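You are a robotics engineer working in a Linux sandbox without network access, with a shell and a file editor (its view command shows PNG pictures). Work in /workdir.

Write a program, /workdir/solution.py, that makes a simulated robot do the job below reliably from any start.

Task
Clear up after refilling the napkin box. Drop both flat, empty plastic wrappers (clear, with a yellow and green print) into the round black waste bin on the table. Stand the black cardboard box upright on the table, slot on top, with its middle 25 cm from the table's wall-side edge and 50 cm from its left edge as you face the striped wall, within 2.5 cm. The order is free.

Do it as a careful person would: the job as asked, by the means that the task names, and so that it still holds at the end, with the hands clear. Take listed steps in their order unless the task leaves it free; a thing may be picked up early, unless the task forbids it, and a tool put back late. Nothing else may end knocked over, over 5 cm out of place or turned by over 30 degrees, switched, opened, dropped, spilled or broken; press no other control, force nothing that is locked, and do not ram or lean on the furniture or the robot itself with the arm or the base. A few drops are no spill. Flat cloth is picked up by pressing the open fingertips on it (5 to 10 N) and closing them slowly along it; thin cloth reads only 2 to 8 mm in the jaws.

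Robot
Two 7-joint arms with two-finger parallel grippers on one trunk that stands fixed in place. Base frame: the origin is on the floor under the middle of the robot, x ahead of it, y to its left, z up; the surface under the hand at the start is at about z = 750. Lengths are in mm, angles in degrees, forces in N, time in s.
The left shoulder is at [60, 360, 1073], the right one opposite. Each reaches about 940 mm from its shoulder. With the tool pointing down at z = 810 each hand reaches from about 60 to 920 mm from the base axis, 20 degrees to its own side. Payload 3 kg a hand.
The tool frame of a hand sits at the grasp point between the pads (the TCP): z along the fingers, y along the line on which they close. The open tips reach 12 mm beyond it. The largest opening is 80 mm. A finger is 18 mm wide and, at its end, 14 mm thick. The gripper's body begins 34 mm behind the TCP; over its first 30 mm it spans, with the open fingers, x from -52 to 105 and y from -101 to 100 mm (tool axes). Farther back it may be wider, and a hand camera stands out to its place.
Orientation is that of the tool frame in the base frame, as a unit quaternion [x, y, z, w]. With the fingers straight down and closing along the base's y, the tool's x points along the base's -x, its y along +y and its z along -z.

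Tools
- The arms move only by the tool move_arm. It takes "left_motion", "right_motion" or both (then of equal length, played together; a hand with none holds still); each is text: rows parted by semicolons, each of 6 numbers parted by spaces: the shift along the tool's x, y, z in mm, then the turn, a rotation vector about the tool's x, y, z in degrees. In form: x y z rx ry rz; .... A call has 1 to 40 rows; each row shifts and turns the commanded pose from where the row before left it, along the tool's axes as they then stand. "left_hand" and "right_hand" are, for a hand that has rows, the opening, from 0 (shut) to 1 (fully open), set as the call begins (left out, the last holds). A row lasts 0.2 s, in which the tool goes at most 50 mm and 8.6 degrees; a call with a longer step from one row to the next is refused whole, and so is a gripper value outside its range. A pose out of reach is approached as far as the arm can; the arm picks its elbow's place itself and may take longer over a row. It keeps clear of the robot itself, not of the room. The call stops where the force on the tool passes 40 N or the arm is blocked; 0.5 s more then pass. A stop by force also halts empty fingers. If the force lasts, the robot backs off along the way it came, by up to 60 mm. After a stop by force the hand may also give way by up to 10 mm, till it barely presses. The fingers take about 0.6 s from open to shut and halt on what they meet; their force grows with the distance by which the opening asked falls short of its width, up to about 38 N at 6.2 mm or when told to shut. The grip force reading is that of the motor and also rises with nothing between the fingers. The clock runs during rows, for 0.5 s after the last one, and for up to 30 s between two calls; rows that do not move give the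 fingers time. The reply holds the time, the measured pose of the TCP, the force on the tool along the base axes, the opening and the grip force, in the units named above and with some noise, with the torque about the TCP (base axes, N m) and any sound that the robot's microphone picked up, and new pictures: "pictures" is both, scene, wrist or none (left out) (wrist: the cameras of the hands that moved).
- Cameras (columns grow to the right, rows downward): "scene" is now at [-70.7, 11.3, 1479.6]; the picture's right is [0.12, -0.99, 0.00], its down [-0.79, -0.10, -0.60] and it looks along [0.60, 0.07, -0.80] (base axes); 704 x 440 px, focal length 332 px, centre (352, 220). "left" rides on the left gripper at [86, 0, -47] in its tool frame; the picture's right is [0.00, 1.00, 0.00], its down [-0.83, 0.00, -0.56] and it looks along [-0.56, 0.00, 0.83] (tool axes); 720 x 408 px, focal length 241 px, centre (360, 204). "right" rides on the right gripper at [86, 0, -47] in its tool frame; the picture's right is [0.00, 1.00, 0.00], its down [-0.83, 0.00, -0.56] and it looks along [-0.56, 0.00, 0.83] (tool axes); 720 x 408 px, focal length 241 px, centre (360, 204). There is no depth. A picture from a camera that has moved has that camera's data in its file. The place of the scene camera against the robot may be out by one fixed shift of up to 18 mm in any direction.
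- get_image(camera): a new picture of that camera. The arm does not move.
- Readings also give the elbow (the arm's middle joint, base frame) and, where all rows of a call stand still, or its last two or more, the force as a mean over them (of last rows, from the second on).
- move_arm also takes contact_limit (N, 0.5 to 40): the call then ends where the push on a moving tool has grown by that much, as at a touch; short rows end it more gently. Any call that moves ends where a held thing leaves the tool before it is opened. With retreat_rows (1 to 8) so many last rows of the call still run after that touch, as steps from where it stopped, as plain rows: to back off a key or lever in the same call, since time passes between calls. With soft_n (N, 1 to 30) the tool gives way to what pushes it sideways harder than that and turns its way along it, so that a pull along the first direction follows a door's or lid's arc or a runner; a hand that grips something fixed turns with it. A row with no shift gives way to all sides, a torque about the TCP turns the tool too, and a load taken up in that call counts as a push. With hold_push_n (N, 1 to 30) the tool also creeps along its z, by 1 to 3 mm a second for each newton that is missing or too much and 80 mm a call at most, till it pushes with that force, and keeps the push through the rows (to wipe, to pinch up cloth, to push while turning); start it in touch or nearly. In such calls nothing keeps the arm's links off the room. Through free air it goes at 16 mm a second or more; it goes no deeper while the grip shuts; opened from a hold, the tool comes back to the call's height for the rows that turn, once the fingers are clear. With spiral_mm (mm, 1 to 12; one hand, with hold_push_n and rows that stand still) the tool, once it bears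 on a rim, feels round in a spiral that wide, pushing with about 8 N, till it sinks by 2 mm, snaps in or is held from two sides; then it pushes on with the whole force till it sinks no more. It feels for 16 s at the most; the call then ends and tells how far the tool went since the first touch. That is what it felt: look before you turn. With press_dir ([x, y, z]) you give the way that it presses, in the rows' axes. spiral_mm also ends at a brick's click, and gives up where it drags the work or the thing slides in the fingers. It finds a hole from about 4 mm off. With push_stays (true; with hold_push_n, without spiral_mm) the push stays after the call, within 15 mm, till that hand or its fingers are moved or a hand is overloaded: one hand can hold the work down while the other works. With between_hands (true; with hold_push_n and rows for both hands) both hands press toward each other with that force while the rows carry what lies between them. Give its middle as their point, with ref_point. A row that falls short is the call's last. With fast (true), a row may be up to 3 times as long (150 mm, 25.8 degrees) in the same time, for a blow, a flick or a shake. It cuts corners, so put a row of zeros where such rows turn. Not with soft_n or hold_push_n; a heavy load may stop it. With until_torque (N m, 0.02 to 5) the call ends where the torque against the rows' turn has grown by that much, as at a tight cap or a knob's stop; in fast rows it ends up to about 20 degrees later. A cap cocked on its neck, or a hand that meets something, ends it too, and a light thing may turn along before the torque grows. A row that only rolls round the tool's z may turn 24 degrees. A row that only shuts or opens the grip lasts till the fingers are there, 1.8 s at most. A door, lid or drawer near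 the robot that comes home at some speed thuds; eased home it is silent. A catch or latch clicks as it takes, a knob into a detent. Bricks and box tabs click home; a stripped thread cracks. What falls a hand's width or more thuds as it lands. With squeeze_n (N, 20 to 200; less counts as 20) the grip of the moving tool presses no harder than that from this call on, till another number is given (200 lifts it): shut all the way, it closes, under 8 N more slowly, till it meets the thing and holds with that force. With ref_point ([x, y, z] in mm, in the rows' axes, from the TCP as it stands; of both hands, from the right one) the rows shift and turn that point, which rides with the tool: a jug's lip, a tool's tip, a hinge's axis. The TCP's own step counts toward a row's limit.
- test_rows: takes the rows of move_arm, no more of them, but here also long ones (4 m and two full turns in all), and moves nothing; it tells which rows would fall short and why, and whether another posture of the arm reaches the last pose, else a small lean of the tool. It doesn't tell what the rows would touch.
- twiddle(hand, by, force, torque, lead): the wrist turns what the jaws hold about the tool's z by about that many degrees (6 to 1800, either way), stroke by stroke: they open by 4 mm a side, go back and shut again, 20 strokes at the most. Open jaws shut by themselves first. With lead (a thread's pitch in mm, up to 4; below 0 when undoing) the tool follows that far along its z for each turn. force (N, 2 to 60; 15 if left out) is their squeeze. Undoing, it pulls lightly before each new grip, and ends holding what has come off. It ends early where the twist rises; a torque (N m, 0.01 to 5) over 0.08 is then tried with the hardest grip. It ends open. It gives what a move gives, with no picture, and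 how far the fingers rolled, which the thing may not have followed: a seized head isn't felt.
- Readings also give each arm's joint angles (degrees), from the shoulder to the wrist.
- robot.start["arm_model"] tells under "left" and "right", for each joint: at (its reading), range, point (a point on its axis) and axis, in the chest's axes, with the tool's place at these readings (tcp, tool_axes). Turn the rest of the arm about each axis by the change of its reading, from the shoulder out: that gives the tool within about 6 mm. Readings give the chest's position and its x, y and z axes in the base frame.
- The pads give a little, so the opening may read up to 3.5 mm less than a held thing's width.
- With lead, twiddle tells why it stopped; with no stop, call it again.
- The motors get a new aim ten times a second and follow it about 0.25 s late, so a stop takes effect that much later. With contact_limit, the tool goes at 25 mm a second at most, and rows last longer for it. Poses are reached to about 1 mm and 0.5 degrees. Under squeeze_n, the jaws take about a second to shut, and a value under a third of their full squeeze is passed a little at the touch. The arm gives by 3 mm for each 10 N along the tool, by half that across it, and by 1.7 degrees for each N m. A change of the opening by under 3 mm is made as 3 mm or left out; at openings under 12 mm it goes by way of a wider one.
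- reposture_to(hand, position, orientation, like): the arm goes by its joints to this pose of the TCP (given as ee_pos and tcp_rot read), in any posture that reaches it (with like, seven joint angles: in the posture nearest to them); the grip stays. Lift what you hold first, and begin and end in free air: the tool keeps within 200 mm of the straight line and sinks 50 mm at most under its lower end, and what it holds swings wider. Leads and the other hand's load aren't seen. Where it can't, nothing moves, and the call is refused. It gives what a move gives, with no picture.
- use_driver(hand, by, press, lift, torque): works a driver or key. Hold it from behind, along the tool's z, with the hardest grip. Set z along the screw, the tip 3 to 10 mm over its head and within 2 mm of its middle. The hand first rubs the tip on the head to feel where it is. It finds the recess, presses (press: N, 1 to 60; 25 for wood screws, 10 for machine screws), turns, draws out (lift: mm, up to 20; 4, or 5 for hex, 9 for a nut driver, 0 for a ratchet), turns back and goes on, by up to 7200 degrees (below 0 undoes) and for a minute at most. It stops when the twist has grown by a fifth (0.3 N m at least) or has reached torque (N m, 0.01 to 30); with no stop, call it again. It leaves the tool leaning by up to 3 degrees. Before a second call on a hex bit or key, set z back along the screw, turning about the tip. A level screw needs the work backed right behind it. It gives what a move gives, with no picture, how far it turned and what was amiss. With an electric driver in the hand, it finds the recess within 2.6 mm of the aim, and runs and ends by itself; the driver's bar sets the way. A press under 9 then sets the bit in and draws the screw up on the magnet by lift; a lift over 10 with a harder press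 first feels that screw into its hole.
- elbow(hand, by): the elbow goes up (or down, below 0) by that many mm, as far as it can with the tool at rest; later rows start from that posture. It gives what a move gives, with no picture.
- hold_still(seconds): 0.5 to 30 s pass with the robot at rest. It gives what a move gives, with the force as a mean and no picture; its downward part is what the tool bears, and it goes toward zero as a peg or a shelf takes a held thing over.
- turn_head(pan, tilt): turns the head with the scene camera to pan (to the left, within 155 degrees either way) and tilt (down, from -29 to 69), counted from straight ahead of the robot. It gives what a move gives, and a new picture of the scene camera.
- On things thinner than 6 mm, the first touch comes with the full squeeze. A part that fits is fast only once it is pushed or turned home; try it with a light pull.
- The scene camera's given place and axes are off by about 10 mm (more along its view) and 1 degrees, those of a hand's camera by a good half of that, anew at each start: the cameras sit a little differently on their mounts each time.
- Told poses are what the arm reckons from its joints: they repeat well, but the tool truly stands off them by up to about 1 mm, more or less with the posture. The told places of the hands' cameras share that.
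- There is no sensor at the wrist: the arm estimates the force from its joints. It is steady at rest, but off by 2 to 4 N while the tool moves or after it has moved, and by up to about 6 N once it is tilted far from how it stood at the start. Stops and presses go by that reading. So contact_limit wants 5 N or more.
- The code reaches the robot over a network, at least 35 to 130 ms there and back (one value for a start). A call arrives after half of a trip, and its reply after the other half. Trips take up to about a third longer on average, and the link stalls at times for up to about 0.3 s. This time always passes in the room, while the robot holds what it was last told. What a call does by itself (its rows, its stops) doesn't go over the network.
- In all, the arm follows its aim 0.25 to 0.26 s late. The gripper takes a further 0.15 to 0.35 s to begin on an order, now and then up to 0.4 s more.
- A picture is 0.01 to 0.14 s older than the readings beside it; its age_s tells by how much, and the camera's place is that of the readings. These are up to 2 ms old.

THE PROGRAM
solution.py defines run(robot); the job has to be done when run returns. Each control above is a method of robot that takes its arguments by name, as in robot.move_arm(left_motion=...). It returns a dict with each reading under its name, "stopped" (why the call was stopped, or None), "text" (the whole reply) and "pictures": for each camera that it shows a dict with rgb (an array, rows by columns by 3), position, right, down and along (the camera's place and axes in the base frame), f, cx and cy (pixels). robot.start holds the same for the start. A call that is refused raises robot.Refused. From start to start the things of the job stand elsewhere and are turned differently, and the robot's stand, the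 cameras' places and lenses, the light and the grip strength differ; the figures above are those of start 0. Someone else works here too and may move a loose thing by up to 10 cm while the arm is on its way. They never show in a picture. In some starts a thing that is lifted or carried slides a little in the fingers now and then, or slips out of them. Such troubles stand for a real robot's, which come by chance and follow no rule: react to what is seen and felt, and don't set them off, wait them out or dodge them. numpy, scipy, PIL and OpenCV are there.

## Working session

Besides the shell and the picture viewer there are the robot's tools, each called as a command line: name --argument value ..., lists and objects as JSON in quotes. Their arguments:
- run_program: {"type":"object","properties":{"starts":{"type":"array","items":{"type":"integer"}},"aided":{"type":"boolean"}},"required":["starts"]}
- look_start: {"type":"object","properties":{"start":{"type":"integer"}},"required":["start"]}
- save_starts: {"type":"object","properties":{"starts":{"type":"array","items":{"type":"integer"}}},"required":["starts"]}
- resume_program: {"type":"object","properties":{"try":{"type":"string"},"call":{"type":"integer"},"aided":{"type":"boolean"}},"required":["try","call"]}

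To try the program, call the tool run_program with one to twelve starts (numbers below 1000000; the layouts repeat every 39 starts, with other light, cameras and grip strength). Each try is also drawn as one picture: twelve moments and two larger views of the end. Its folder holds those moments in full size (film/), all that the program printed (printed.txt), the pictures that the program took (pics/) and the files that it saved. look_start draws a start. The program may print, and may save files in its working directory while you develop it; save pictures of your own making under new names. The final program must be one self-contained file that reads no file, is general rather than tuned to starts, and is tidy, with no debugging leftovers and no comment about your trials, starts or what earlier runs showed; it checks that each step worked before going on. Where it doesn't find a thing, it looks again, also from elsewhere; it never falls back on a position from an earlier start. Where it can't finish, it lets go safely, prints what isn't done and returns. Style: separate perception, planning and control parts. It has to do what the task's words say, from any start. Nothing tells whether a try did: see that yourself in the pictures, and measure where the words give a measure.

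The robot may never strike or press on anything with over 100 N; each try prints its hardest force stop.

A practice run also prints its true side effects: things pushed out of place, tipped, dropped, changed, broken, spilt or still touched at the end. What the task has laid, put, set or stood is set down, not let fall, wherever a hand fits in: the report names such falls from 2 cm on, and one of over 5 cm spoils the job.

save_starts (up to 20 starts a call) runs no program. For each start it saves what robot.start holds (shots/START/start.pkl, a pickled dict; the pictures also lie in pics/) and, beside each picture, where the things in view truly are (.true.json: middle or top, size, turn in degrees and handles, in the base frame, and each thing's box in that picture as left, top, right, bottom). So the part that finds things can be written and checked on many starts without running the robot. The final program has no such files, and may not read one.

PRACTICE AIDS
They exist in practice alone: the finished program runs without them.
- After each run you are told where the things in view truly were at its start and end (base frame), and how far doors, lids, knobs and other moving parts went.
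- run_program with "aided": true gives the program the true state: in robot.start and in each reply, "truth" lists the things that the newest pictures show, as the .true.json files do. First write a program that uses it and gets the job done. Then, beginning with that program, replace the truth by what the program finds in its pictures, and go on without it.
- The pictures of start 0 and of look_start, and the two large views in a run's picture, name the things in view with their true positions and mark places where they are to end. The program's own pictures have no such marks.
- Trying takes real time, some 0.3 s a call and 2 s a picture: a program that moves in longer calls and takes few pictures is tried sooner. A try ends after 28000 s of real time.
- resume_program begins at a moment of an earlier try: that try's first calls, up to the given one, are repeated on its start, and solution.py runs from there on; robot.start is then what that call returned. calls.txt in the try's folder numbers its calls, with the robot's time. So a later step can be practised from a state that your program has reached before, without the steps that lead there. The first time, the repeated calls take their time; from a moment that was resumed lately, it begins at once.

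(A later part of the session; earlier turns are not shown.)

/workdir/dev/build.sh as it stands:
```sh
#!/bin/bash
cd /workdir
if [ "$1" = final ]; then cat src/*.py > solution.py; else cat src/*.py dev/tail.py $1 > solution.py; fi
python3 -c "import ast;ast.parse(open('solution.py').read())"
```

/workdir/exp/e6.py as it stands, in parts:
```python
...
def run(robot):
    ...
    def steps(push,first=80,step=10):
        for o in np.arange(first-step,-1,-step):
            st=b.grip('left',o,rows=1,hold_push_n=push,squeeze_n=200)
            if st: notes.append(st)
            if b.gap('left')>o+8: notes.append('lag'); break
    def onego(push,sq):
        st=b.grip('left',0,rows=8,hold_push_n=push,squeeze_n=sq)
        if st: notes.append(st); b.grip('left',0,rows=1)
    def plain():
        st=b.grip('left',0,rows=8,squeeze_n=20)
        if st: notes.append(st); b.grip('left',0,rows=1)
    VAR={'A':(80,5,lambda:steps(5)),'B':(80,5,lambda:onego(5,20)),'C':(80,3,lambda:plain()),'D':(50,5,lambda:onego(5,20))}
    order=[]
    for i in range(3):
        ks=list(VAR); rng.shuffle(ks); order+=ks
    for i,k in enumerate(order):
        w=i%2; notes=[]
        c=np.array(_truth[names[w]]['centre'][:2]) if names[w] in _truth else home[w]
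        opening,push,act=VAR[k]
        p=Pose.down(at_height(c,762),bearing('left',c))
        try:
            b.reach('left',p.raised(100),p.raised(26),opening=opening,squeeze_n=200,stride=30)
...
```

run_program --starts '[39,40,42,43]' --aided true

```text
start 39: the program ran to its end; ended at 253 s after 121 calls; force stops 8, the hardest at 40 N; side effects: none; picture: runs/015_start39/film.png
truly, at the start (base frame, mm): spare 12-napkin pack wrapper middle [361.0, 429.0, 753.0]; waste bin middle [491.0, -196.0, 883.0], turned 4.0 degrees; 36-napkin pack wrapper middle [591.0, 440.0, 759.0]; slotted cardboard box middle [325.0, 66.0, 791.0], turned 0.0 degrees; table top [700.0, 71.0, 750.0], turned -90.0 degrees
truly, at the end (base frame, mm): spare 12-napkin pack wrapper middle [362.0, 419.0, 771.0]; waste bin middle [491.0, -196.0, 883.0], turned 4.0 degrees; 36-napkin pack wrapper middle [582.0, 452.0, 769.0]; slotted cardboard box middle [325.0, 66.0, 791.0], turned 0.0 degrees; table top [700.0, 71.0, 750.0], turned -90.0 degrees; box end flap middle [235.0, 66.0, 792.0], turned to 0.0 degrees (shut 0.0, open 90.0)
truly, parts that move: box end flap turns from 0 (shut) to 90 (open) degrees: 0 at the start, 0 to 0 on the way, 0 at the end
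D0 g2.2 z829 31s  | B1 g2.2 z831 11s 40 | A0 g1.9 z835 95s  | C1 g2.2 z841 50s  | B0 g1.9 z845 28s  | A1 g2.2 z847 130s  | C0 g1.9 z849 19s 40 | D1 g1.9 z847 22s  | D0 g2.2 z844 26s  | A1 g2.2 z851 48s 40,40,40,40 | B0 g2.2 z848 20s 40 | C1 g2.2 z850 29s

start 40: the program ran to its end; ended at 246 s after 119 calls; force stops 4, the hardest at 40 N; side effects: none; picture: runs/015_start40/film.png
truly, at the start (base frame, mm): spare 12-napkin pack wrapper middle [411.0, 429.0, 753.0]; waste bin middle [496.0, -213.0, 883.0], turned 91.0 degrees; 36-napkin pack wrapper middle [641.0, 440.0, 759.0]; slotted cardboard box middle [540.0, 58.0, 791.0], turned 0.0 degrees; table top [750.0, 70.0, 750.0], turned -90.0 degrees
truly, at the end (base frame, mm): spare 12-napkin pack wrapper middle [401.0, 426.0, 770.0]; waste bin middle [496.0, -213.0, 883.0], turned 91.0 degrees; 36-napkin pack wrapper middle [620.0, 460.0, 767.0]; slotted cardboard box middle [540.0, 58.0, 791.0], turned 0.0 degrees; table top [750.0, 70.0, 750.0], turned -90.0 degrees; tuck tab middle [458.0, 58.0, 829.0], turned to 3.1 degrees (shut 0.0, open 80.0); box end flap middle [450.0, 58.0, 792.0], turned to 0.0 degrees (shut 0.0, open 90.0)
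truly, parts that move: tuck tab turns from 0 (shut) to 80 (open) degrees: 3.1 at the start, 3.1 to 3.1 on the way, 3.1 at the end; box end flap turns from 0 (shut) to 90 (open) degrees: 0 at the start, 0 to 0 on the way, 0 at the end
D0 g1.8 z828 19s  | A1 g2.0 z827 147s  | B0 g1.9 z837 29s  | C1 g1.9 z841 37s  | B0 g1.9 z841 31s  | D1 g1.9 z839 26s  | C0 g2.0 z845 25s  | A1 g2.1 z848 105s  | D0 g2.1 z843 21s  | B1 g2.0 z853 41s  | A0 g2.2 z845 72s 40,40 | C1 g2.0 z850 27s 40

start 42: the program ran to its end; ended at 80 s after 37 calls; force stops 1, the hardest at 60 N; side effects: spare wrapper is still touched; picture: runs/015_start42/film.png
truly, at the start (base frame, mm): spare 12-napkin pack wrapper middle [361.0, 479.0, 753.0]; waste bin middle [479.0, -211.0, 883.0], turned 86.0 degrees; 36-napkin pack wrapper middle [591.0, 490.0, 759.0]; slotted cardboard box middle [560.0, 219.0, 791.0], turned 0.0 degrees; table top [700.0, 120.0, 750.0], turned -90.0 degrees; tuck tab middle [478.0, 219.0, 829.0], turned to 3.1 degrees (shut 0.0, open 80.0); box end flap middle [470.0, 219.0, 792.0], turned to 0.0 degrees (shut 0.0, open 90.0); artificial rose bunch middle [756.0, 55.0, 879.0], turned -90.0 degrees
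truly, at the end (base frame, mm): spare 12-napkin pack wrapper middle [359.0, 475.0, 765.0]; waste bin middle [479.0, -211.0, 883.0], turned 86.0 degrees; 36-napkin pack wrapper middle [585.0, 491.0, 766.0]; slotted cardboard box middle [560.0, 219.0, 791.0], turned 0.0 degrees; table top [700.0, 120.0, 750.0], turned -90.0 degrees; box end flap middle [470.0, 219.0, 792.0], turned to 0.0 degrees (shut 0.0, open 90.0); tuck tab middle [478.0, 219.0, 829.0], turned to 3.1 degrees (shut 0.0, open 80.0)
truly, parts that move: tuck tab turns from 0 (shut) to 80 (open) degrees: 3.1 at the start, 3.1 to 3.1 on the way, 3.1 at the end; box end flap turns from 0 (shut) to 90 (open) degrees: 0 at the start, 0 to 0 on the way, 0 at the end
D0 g1.7 z822 21s  | A1 g2.2 z829 94s  | B0 g2.0 z837 28s  | C1 g2.0 z765 47s 60 STUCK

start 43: the program ran to its end; ended at 245 s after 119 calls; force stops 7, the hardest at 40 N; side effects: none; picture: runs/015_start43/film.png
truly, at the start (base frame, mm): spare 12-napkin pack wrapper middle [361.0, 379.0, 753.0]; waste bin middle [552.0, -215.0, 883.0], turned -38.0 degrees; 36-napkin pack wrapper middle [591.0, 390.0, 759.0]; slotted cardboard box middle [367.0, 127.0, 791.0], turned 0.0 degrees; table top [700.0, 21.0, 750.0], turned -90.0 degrees
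truly, at the end (base frame, mm): spare 12-napkin pack wrapper middle [361.0, 392.0, 768.0]; waste bin middle [552.0, -215.0, 883.0], turned -38.0 degrees; 36-napkin pack wrapper middle [579.0, 383.0, 768.0]; slotted cardboard box middle [367.0, 127.0, 791.0], turned 0.0 degrees; table top [700.0, 21.0, 750.0], turned -90.0 degrees; box end flap middle [277.0, 127.0, 792.0], turned to 0.0 degrees (shut 0.0, open 90.0)
truly, parts that move: box end flap turns from 0 (shut) to 90 (open) degrees: 0 at the start, 0 to 0 on the way, 0 at the end
C0 g1.8 z833 45s  | B1 g1.6 z819 37s  | D0 g1.8 z833 26s  | A1 g1.8 z832 110s  | A0 g2.1 z839 84s  | B1 g1.8 z839 41s  | D0 g2.1 z841 29s  | C1 g2.1 z846 30s  | B0 g1.8 z846 12s 40 | D1 g2.1 z843 25s  | C0 g2.1 z848 38s  | A1 g2.3 z847 46s 40,40,40,40
```

```bash
cd /workdir && python3 - <<'E'
s=open('exp/e6.py').read()
s=s.replace("VAR={'A':(80,5,lambda:steps(5)),'B':(80,5,lambda:onego(5,20)),'C':(80,3,lambda:plain()),'D':(50,5,lambda:onego(5,20))}","VAR={'D':(50,5,lambda:onego(5,20)),'E':(34,5,lambda:onego(5,20))}")
s=s.replace("for i in range(3):","for i in range(2):")
open('exp/e7.py','w').write(s)
E
dev/build.sh exp/e7.py
```

```text
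(no output)
```

run_program --starts '[78,79,80,81,82,83,84,85,88,90,91,92]' --aided true

```text
start 78: the program ran to its end; ended at 35 s after 15 calls; force stops 1, the hardest at 40 N; side effects: none; picture: runs/016_start78/film.png
truly, at the start (base frame, mm): spare 12-napkin pack wrapper middle [361.0, 429.0, 753.0]; waste bin middle [491.0, -196.0, 883.0], turned 4.0 degrees; 36-napkin pack wrapper middle [591.0, 440.0, 759.0]; slotted cardboard box middle [325.0, 66.0, 791.0], turned 0.0 degrees; table top [700.0, 70.0, 750.0], turned -90.0 degrees
truly, at the end (base frame, mm): spare 12-napkin pack wrapper middle [361.0, 430.0, 754.0]; waste bin middle [491.0, -196.0, 883.0], turned 4.0 degrees; 36-napkin pack wrapper middle [591.0, 441.0, 760.0]; slotted cardboard box middle [325.0, 66.0, 791.0], turned 0.0 degrees; table top [700.0, 70.0, 750.0], turned -90.0 degrees; box end flap middle [235.0, 66.0, 792.0], turned to 0.0 degrees (shut 0.0, open 90.0)
truly, parts that move: box end flap turns from 0 (shut) to 90 (open) degrees: 0 at the start, 0 to 0 on the way, 0 at the end
E0 g1.6 z821 23s  | D1 g0.0 z753 56s 40,ng left the too, arm was blocke STUCK

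start 79: the program ran to its end; ended at 70 s after 33 calls; force stops 0; side effects: none; picture: runs/016_start79/film.png
truly, at the start (base frame, mm): spare 12-napkin pack wrapper middle [411.0, 429.0, 753.0]; waste bin middle [496.0, -213.0, 883.0], turned 92.0 degrees; 36-napkin pack wrapper middle [641.0, 440.0, 759.0]; slotted cardboard box middle [540.0, 58.0, 791.0], turned 0.0 degrees; table top [750.0, 71.0, 750.0], turned -90.0 degrees
truly, at the end (base frame, mm): spare 12-napkin pack wrapper middle [418.0, 418.0, 758.0]; waste bin middle [496.0, -213.0, 883.0], turned 92.0 degrees; 36-napkin pack wrapper middle [638.0, 444.0, 762.0]; slotted cardboard box middle [540.0, 58.0, 791.0], turned 0.0 degrees; table top [750.0, 71.0, 750.0], turned -90.0 degrees; tuck tab middle [458.0, 58.0, 829.0], turned to 3.1 degrees (shut 0.0, open 80.0); box end flap middle [450.0, 58.0, 792.0], turned to 0.0 degrees (shut 0.0, open 90.0)
truly, parts that move: tuck tab turns from 0 (shut) to 80 (open) degrees: 3.1 at the start, 3.1 to 3.1 on the way, 3.1 at the end; box end flap turns from 0 (shut) to 90 (open) degrees: 0 at the start, 0 to 0 on the way, 0 at the end
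E0 g1.7 z815 23s  | D1 g1.9 z833 53s  | E0 g1.7 z809 22s  | D1 g1.9 z832 26s

start 80: the program ran to its end; ended at 68 s after 35 calls; force stops 3, the hardest at 40 N; side effects: none; picture: runs/016_start80/film.png
truly, at the start (base frame, mm): spare 12-napkin pack wrapper middle [361.0, 379.0, 753.0]; waste bin middle [446.0, -225.0, 883.0], turned 123.0 degrees; 36-napkin pack wrapper middle [591.0, 390.0, 759.0]; slotted cardboard box middle [382.0, 59.0, 791.0], turned 0.0 degrees; table top [700.0, 20.0, 750.0], turned -90.0 degrees
truly, at the end (base frame, mm): spare 12-napkin pack wrapper middle [356.0, 378.0, 759.0]; waste bin middle [446.0, -225.0, 883.0], turned 123.0 degrees; 36-napkin pack wrapper middle [589.0, 389.0, 762.0]; slotted cardboard box middle [382.0, 59.0, 791.0], turned 0.0 degrees; table top [700.0, 20.0, 750.0], turned -90.0 degrees; box end flap middle [292.0, 59.0, 792.0], turned to 0.0 degrees (shut 0.0, open 90.0)
truly, parts that move: box end flap turns from 0 (shut) to 90 (open) degrees: 0 at the start, 0 to 0 on the way, 0 at the end
D0 g1.8 z829 25s  | E1 g0.0 z755 30s 40,40 | E0 g1.9 z831 18s  | D1 g1.8 z825 31s 40

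start 81: the program ran to its end; ended at 70 s after 33 calls; force stops 0; side effects: none; picture: runs/016_start81/film.png
truly, at the start (base frame, mm): spare 12-napkin pack wrapper middle [361.0, 479.0, 753.0]; waste bin middle [479.0, -211.0, 883.0], turned 86.0 degrees; 36-napkin pack wrapper middle [591.0, 490.0, 759.0]; slotted cardboard box middle [560.0, 219.0, 791.0], turned 0.0 degrees; table top [700.0, 120.0, 750.0], turned -90.0 degrees; tuck tab middle [478.0, 219.0, 829.0], turned to 3.1 degrees (shut 0.0, open 80.0)
truly, at the end (base frame, mm): spare 12-napkin pack wrapper middle [356.0, 492.0, 764.0]; waste bin middle [479.0, -211.0, 883.0], turned 86.0 degrees; 36-napkin pack wrapper middle [588.0, 498.0, 762.0]; slotted cardboard box middle [560.0, 219.0, 791.0], turned 0.0 degrees; table top [700.0, 120.0, 750.0], turned -90.0 degrees; tuck tab middle [478.0, 219.0, 829.0], turned to 3.1 degrees (shut 0.0, open 80.0); box end flap middle [470.0, 219.0, 792.0], turned to 0.0 degrees (shut 0.0, open 90.0)
truly, parts that move: tuck tab turns from 0 (shut) to 80 (open) degrees: 3.1 at the start, 3.1 to 3.1 on the way, 3.1 at the end; box end flap turns from 0 (shut) to 90 (open) degrees: 0 at the start, 0 to 0 on the way, 0 at the end
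D0 g1.6 z821 29s  | E1 g1.6 z823 24s  | E0 g1.6 z813 21s  | D1 g1.9 z835 28s

start 82: the program ran to its end; ended at 72 s after 35 calls; force stops 2, the hardest at 40 N; side effects: none; picture: runs/016_start82/film.png
truly, at the start (base frame, mm): spare 12-napkin pack wrapper middle [361.0, 379.0, 753.0]; waste bin middle [552.0, -215.0, 883.0], turned -38.0 degrees; 36-napkin pack wrapper middle [591.0, 390.0, 759.0]; slotted cardboard box middle [367.0, 127.0, 791.0], turned 0.0 degrees; table top [700.0, 21.0, 750.0], turned -90.0 degrees
truly, at the end (base frame, mm): spare 12-napkin pack wrapper middle [358.0, 379.0, 757.0]; waste bin middle [552.0, -215.0, 883.0], turned -38.0 degrees; 36-napkin pack wrapper middle [589.0, 394.0, 760.0]; slotted cardboard box middle [367.0, 127.0, 791.0], turned 0.0 degrees; table top [700.0, 21.0, 750.0], turned -90.0 degrees; box end flap middle [277.0, 127.0, 792.0], turned to 0.0 degrees (shut 0.0, open 90.0)
truly, parts that move: box end flap turns from 0 (shut) to 90 (open) degrees: 0 at the start, 0 to 0 on the way, 0 at the end
E0 g1.8 z827 22s  | D1 g0.0 z753 36s 40 | E0 g1.8 z827 21s  | D1 g1.8 z828 38s 40

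start 83: the program ran to its end; ended at 71 s after 34 calls; force stops 2, the hardest at 40 N; side effects: none; picture: runs/016_start83/film.png
truly, at the start (base frame, mm): spare 12-napkin pack wrapper middle [361.0, 429.0, 753.0]; waste bin middle [508.0, -261.0, 883.0], turned -90.0 degrees; 36-napkin pack wrapper middle [591.0, 440.0, 759.0]; slotted cardboard box middle [308.0, -58.0, 791.0], turned 0.0 degrees; table top [700.0, 70.0, 750.0], turned -90.0 degrees
truly, at the end (base frame, mm): spare 12-napkin pack wrapper middle [352.0, 434.0, 758.0]; waste bin middle [508.0, -261.0, 883.0], turned -90.0 degrees; 36-napkin pack wrapper middle [591.0, 442.0, 762.0]; slotted cardboard box middle [308.0, -58.0, 791.0], turned 0.0 degrees; table top [700.0, 70.0, 750.0], turned -90.0 degrees
E0 g1.7 z817 25s  | D1 g1.7 z819 40s 40,40 | D0 g1.7 z827 28s  | E1 g2.0 z828 21s

start 84: the program ran to its end; ended at 69 s after 33 calls; force stops 1, the hardest at 40 N; side effects: none; picture: runs/016_start84/film.png
truly, at the start (base frame, mm): spare 12-napkin pack wrapper middle [361.0, 479.0, 753.0]; waste bin middle [454.0, -130.0, 883.0], turned 171.0 degrees; 36-napkin pack wrapper middle [591.0, 490.0, 759.0]; slotted cardboard box middle [427.0, 107.0, 791.0], turned 0.0 degrees; table top [700.0, 120.0, 750.0], turned -90.0 degrees
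truly, at the end (base frame, mm): spare 12-napkin pack wrapper middle [348.0, 492.0, 762.0]; waste bin middle [454.0, -130.0, 883.0], turned 171.0 degrees; 36-napkin pack wrapper middle [587.0, 495.0, 763.0]; slotted cardboard box middle [427.0, 107.0, 791.0], turned 0.0 degrees; table top [700.0, 120.0, 750.0], turned -90.0 degrees; box end flap middle [337.0, 107.0, 792.0], turned to 0.0 degrees (shut 0.0, open 90.0)
truly, parts that move: box end flap turns from 0 (shut) to 90 (open) degrees: 0 at the start, 0 to 0 on the way, 0 at the end
E0 g1.8 z820 19s  | D1 g1.8 z831 36s 40 | E0 g1.8 z820 20s  | D1 g1.8 z832 25s

start 85: the program ran to its end; ended at 73 s after 34 calls; force stops 1, the hardest at 40 N; side effects: none; picture: runs/016_start85/film.png
truly, at the start (base frame, mm): spare 12-napkin pack wrapper middle [361.0, 429.0, 753.0]; waste bin middle [370.0, -220.0, 883.0], turned -90.0 degrees; 36-napkin pack wrapper middle [591.0, 440.0, 759.0]; slotted cardboard box middle [413.0, 146.0, 791.0], turned 0.0 degrees; table top [700.0, 71.0, 750.0], turned -90.0 degrees
truly, at the end (base frame, mm): spare 12-napkin pack wrapper middle [358.0, 434.0, 759.0]; waste bin middle [370.0, -220.0, 883.0], turned -90.0 degrees; 36-napkin pack wrapper middle [589.0, 441.0, 761.0]; slotted cardboard box middle [413.0, 146.0, 791.0], turned 0.0 degrees; table top [700.0, 71.0, 750.0], turned -90.0 degrees; box end flap middle [323.0, 146.0, 792.0], turned to 0.0 degrees (shut 0.0, open 90.0)
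truly, parts that move: box end flap turns from 0 (shut) to 90 (open) degrees: 0 at the start, 0 to 0 on the way, 0 at the end
D0 g1.8 z831 27s  | E1 g1.6 z824 30s 40 | E0 g1.8 z830 15s  | D1 g1.8 z827 25s

start 88: the program ran to its end; ended at 71 s after 33 calls; force stops 0; side effects: none; picture: runs/016_start88/film.png
truly, at the start (base frame, mm): spare 12-napkin pack wrapper middle [361.0, 429.0, 753.0]; waste bin middle [461.0, -224.0, 883.0], turned -91.0 degrees; 36-napkin pack wrapper middle [591.0, 440.0, 759.0]; slotted cardboard box middle [420.0, 35.0, 791.0], turned 0.0 degrees; table top [700.0, 71.0, 750.0], turned -90.0 degrees; artificial rose bunch middle [693.0, 6.0, 879.0], turned -90.0 degrees
truly, at the end (base frame, mm): spare 12-napkin pack wrapper middle [349.0, 438.0, 759.0]; waste bin middle [461.0, -224.0, 883.0], turned -91.0 degrees; 36-napkin pack wrapper middle [589.0, 448.0, 760.0]; slotted cardboard box middle [420.0, 35.0, 791.0], turned 0.0 degrees; table top [700.0, 71.0, 750.0], turned -90.0 degrees; box end flap middle [330.0, 35.0, 792.0], turned to 0.0 degrees (shut 0.0, open 90.0)
truly, parts that move: box end flap turns from 0 (shut) to 90 (open) degrees: 0 at the start, 0 to 0 on the way, 0 at the end
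D0 g1.7 z824 27s  | E1 g1.7 z822 35s  | D0 g2.0 z828 25s  | E1 g1.7 z827 32s

start 90: the program ran to its end; ended at 66 s after 33 calls; force stops 0; side effects: none; picture: runs/016_start90/film.png
truly, at the start (base frame, mm): spare 12-napkin pack wrapper middle [411.0, 429.0, 753.0]; waste bin middle [568.0, -223.0, 883.0], turned 155.0 degrees; 36-napkin pack wrapper middle [641.0, 440.0, 759.0]; slotted cardboard box middle [598.0, 141.0, 791.0], turned 0.0 degrees; table top [750.0, 71.0, 750.0], turned -90.0 degrees
truly, at the end (base frame, mm): spare 12-napkin pack wrapper middle [413.0, 434.0, 763.0]; waste bin middle [568.0, -223.0, 883.0], turned 155.0 degrees; 36-napkin pack wrapper middle [642.0, 442.0, 760.0]; slotted cardboard box middle [598.0, 141.0, 791.0], turned 0.0 degrees; table top [750.0, 71.0, 750.0], turned -90.0 degrees; tuck tab middle [516.0, 141.0, 829.0], turned to 3.1 degrees (shut 0.0, open 80.0); box end flap middle [508.0, 141.0, 792.0], turned to 0.0 degrees (shut 0.0, open 90.0)
truly, parts that move: tuck tab turns from 0 (shut) to 80 (open) degrees: 3.1 at the start, 3.1 to 3.1 on the way, 3.1 at the end; box end flap turns from 0 (shut) to 90 (open) degrees: 0 at the start, 0 to 0 on the way, 0 at the end
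D0 g1.8 z828 23s  | E1 g1.4 z813 23s  | E0 g1.9 z827 20s  | D1 g1.8 z832 21s

start 91: the program ran to its end; ended at 67 s after 33 calls; force stops 0; side effects: none; picture: runs/016_start91/film.png
truly, at the start (base frame, mm): spare 12-napkin pack wrapper middle [361.0, 379.0, 753.0]; waste bin middle [351.0, -270.0, 883.0], turned -90.0 degrees; 36-napkin pack wrapper middle [591.0, 390.0, 759.0]; slotted cardboard box middle [323.0, 24.0, 791.0], turned 0.0 degrees; table top [700.0, 20.0, 750.0], turned -90.0 degrees; artificial rose bunch middle [699.0, -45.0, 879.0], turned -90.0 degrees
truly, at the end (base frame, mm): spare 12-napkin pack wrapper middle [357.0, 383.0, 760.0]; waste bin middle [351.0, -270.0, 883.0], turned -90.0 degrees; 36-napkin pack wrapper middle [594.0, 394.0, 760.0]; slotted cardboard box middle [323.0, 24.0, 791.0], turned 0.0 degrees; table top [700.0, 20.0, 750.0], turned -90.0 degrees; box end flap middle [233.0, 24.0, 792.0], turned to 0.0 degrees (shut 0.0, open 90.0)
truly, parts that move: box end flap turns from 0 (shut) to 90 (open) degrees: 0 at the start, 0 to 0 on the way, 0 at the end
E0 g1.6 z821 17s  | D1 g2.0 z833 29s  | E0 g1.6 z822 18s  | D1 g2.0 z830 17s

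start 92: the program ran to its end; ended at 66 s after 33 calls; force stops 0; side effects: none; picture: runs/016_start92/film.png
truly, at the start (base frame, mm): spare 12-napkin pack wrapper middle [361.0, 479.0, 753.0]; waste bin middle [509.0, -54.0, 883.0], turned -160.0 degrees; 36-napkin pack wrapper middle [591.0, 490.0, 759.0]; slotted cardboard box middle [497.0, 282.0, 791.0], turned 0.0 degrees; table top [700.0, 121.0, 750.0], turned -90.0 degrees; artificial rose bunch middle [775.0, 56.0, 879.0], turned -90.0 degrees
truly, at the end (base frame, mm): spare 12-napkin pack wrapper middle [368.0, 476.0, 759.0]; waste bin middle [509.0, -54.0, 883.0], turned -160.0 degrees; 36-napkin pack wrapper middle [588.0, 482.0, 761.0]; slotted cardboard box middle [497.0, 282.0, 791.0], turned 0.0 degrees; table top [700.0, 121.0, 750.0], turned -90.0 degrees; box end flap middle [407.0, 282.0, 792.0], turned to 0.0 degrees (shut 0.0, open 90.0); artificial rose bunch middle [775.0, 56.0, 879.0], turned -90.0 degrees
truly, parts that move: box end flap turns from 0 (shut) to 90 (open) degrees: 0 at the start, 0 to 0 on the way, 0 at the end
E0 g1.8 z827 28s  | D1 g1.8 z818 36s  | D0 g1.8 z829 27s  | E1 g1.8 z824 33s
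```

```bash
cd /workdir; cat exp/e2.py | head -50; for s in 78 80 82; do echo == $s; cut -c1-240 runs/016_start$s/log.txt | sed "s/'left_hand'/h/; s/'hold_push_n'/p/; s/'squeeze_n'/sq/" | sed -n '13,24p'; done; grep -h -A3 "passed its limit" runs/016_start82/calls.txt | head -8 | cut -c1-600
```

```text
def run(robot):
    r=_Spy(robot); b=Body(r)
    c=np.array([325.0,66.0])
    def st(tag):
        rep=r.get_image(camera='scene')
        t={t['name']:t for t in rep['truth']}
        bx=t.get('slotted cardboard box',{})
        print(tag,b.pose('left').position,b.reading['left_ft_force'],b.gap('left'),b.reading['left_joint angles'],bx.get('centre'),bx.get('yaw'),bx.get('tilt'),t.get('box end flap'))
    p=Pose.down((c[0],c[1],BOX_TOP-2),-90)
    b.move('left',b.pose('left').raised(40),p.raised(90),opening=50.0)
    b.move('left',p.raised(30),pictures='wrist')
    b.feel('left',p); st('in')
    b.move('left',p.at((520,66)),stride=12.0,pictures='wrist'); st('x')
    b.move('left',p.at((520,200)),stride=12.0); st('y')
    b.move('left',p.at((420,100)),stride=12.0); st('back')
    b.move('left',p.at((720,200)),stride=24.0); st('goal')
    b.move('left',p.at((720,200)).raised(60),stride=10.0,pictures='wrist'); st('up')
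== 78
  9 t19.5 left [590.8, 439.6, 861.6] F [0.6, 0.0, -2.6] gap 79.9 q46 [130.3, 3.7, 32.1] {}  
  10 t22.3 left [360.9, 429.3, 788.8] F [1.8, 0.6, -1.0] gap 50.0 q46 [170.0, 8.2, 2.9] {sq: 200, h: 0.625}  
  11 t24.6 left [360.8, 428.9, 763.2] F [0.4, 0.0, 0.5] gap 50.0 q46 [168.6, 9.7, -3.4] {'contact_limit': 5.0} stopped in row 8 (left hand): the force on the tool changed by as much as was asked; the commanded pose now li 
  12 t27.1 left [360.4, 429.4, 763.0] F [2.7, -0.3, 1.6] gap 50.0 q46 [168.5, 9.9, -3.1] {p: 5, h: 0.625} stopped in row 3 (left hand): the force on the tool passed its limit at 40 N (the readings are from after the  
  13 t31.8 left [366.5, 429.1, 766.9] F [2.8, 1.2, -1.6] gap 12.4 q46 [168.1, 9.9, -2.8] {p: 5, sq: 20, h: 0.0} stopped in row 1 (left hand): the held thing left the tool; the commanded pose is now the measure
  14 t33.4 left [366.4, 429.3, 767.0] F [0.4, 0.4, -1.6] gap 0.0 q46 [168.3, 10.1, -3.5] {h: 0.0}  
  15 t35.0 left [356.0, 429.4, 768.2] F [1.4, -0.3, -1.6] gap 0.0 q46 [169.5, 9.6, -1.8] {} stopped in row 5 (left hand): the arm was blocked; the commanded pose is now the measured one 
== 80
  10 t21.5 left [361.8, 379.3, 787.6] F [-0.1, -1.6, -0.1] gap 33.4 q46 [171.1, 5.5, 1.9] {sq: 200, h: 0.425}  
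  11 t23.8 left [361.5, 378.7, 763.4] F [-1.3, -2.1, -3.2] gap 33.4 q46 [169.6, 6.1, -4.1] {'contact_limit': 5.0} stopped in row 9 (left hand): the force on the tool changed by as much as was asked; the commanded pose now li 
  12 t24.9 left [362.3, 378.6, 764.4] F [-1.8, 0.1, -2.9] gap 33.4 q46 [169.6, 6.0, -3.9] {p: 5, h: 0.425} stopped in row 3 (left hand): the force on the tool passed its limit at 40 N (the readings are from after the  
  13 t26.7 left [362.8, 378.5, 763.4] F [0.1, 0.4, 1.9] gap 0.0 q46 [169.5, 6.0, -4.2] {p: 5, sq: 20, h: 0.0} stopped in row 1 (left hand): the force on the tool passed its limit at 40 N (the readings are from
      TRUTH spare 12-napkin pack wrapper [360.0, 375.0, 755.0]   770.0
  14 t27.5 left [362.8, 378.5, 763.4] F [0.5, 0.2, -0.8] gap 0.0 q46 [169.5, 6.0, -4.2] {h: 0.0}  
  15 t29.7 left [362.7, 378.7, 843.0] F [-0.5, 1.0, -2.5] gap 0.0 q46 [173.5, -3.5, 15.0] {}  
  16 t31.1 left [361.5, 378.7, 782.1] F [0.0, 1.6, -1.4] gap 0.0 q46 [171.0, 8.7, -0.2] {}  
  17 t32.7 left [361.6, 378.6, 782.2] F [-0.1, 1.6, -1.7] gap 79.5 q46 [171.0, 8.7, -0.3] {sq: 200, h: 1.0}  
  18 t33.7 left [360.7, 379.1, 862.0] F [0.7, -0.3, -2.1] gap 79.5 q46 [173.8, -8.0, 20.8] {}  
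  19 t36.5 left [590.1, 391.9, 787.2] F [-0.2, 1.3, -0.4] gap 33.8 q46 [129.5, 10.6, 23.8] {sq: 200, h: 0.425}  
  20 t38.8 left [590.4, 391.6, 763.4] F [1.0, 0.1, -0.2] gap 33.8 q46 [128.7, 11.7, 20.5] {'contact_limit': 5.0} stopped in row 8 (left hand): the force on the tool changed by as much as was asked; the commanded pose now li 
== 82
  10 t21.7 left [361.6, 380.1, 787.9] F [-0.8, -0.4, 0.7] gap 49.8 q46 [171.1, 10.2, 2.0] {sq: 200, h: 0.625}  
  11 t24.0 left [361.3, 379.5, 763.5] F [1.5, -0.6, 0.6] gap 49.8 q46 [169.5, 11.7, -3.8] {'contact_limit': 5.0} stopped in row 8 (left hand): the force on the tool changed by as much as was asked; the commanded pose now li 
  12 t25.2 left [360.3, 379.3, 763.7] F [-0.8, -0.5, 0.7] gap 49.8 q46 [169.6, 11.7, -3.8] {p: 5, h: 0.625}  
  13 t25.8 left [361.1, 379.6, 763.3] F [1.1, 0.4, 5.4] gap 49.8 q46 [169.5, 11.7, -3.9] {p: 5, sq: 20, h: 0.0} stopped in row 1 (left hand): the force on the tool passed its limit at 40 N (the readings are fr
  14 t31.4 left [360.9, 379.5, 763.5] F [0.8, 0.1, 0.6] gap 0.0 q46 [169.5, 11.7, -3.8] {h: 0.0}  
  15 t33.5 left [360.7, 379.3, 843.2] F [-0.4, -1.3, -2.5] gap 0.0 q46 [173.6, -7.1, 15.6] {}  
  16 t34.9 left [361.3, 379.3, 782.1] F [1.0, 1.0, 1.2] gap 0.0 q46 [170.5, 16.3, 0.6] {}  
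  17 t36.5 left [361.2, 379.3, 781.8] F [0.8, 0.9, 1.1] gap 79.8 q46 [170.5, 16.4, 0.5] {sq: 200, h: 1.0}  
  18 t37.5 left [360.9, 379.5, 861.5] F [-0.2, -0.6, -0.8] gap 79.8 q46 [173.7, -13.7, 20.9] {}  
  19 t40.3 left [590.6, 389.1, 788.5] F [-1.6, 1.3, 1.3] gap 33.9 q46 [129.4, 16.6, 24.1] {sq: 200, h: 0.425}  
  20 t42.7 left [590.9, 390.4, 763.7] F [-0.6, 0.2, 0.5] gap 33.9 q46 [128.2, 18.7, 21.7] {'contact_limit': 5.0} stopped in row 9 (left hand): the force on the tool changed by as much as was asked; the commanded pose now li 
      TRUTH 36-napkin pack wrapper [591.0, 391.0, 757.0]   774.0
```

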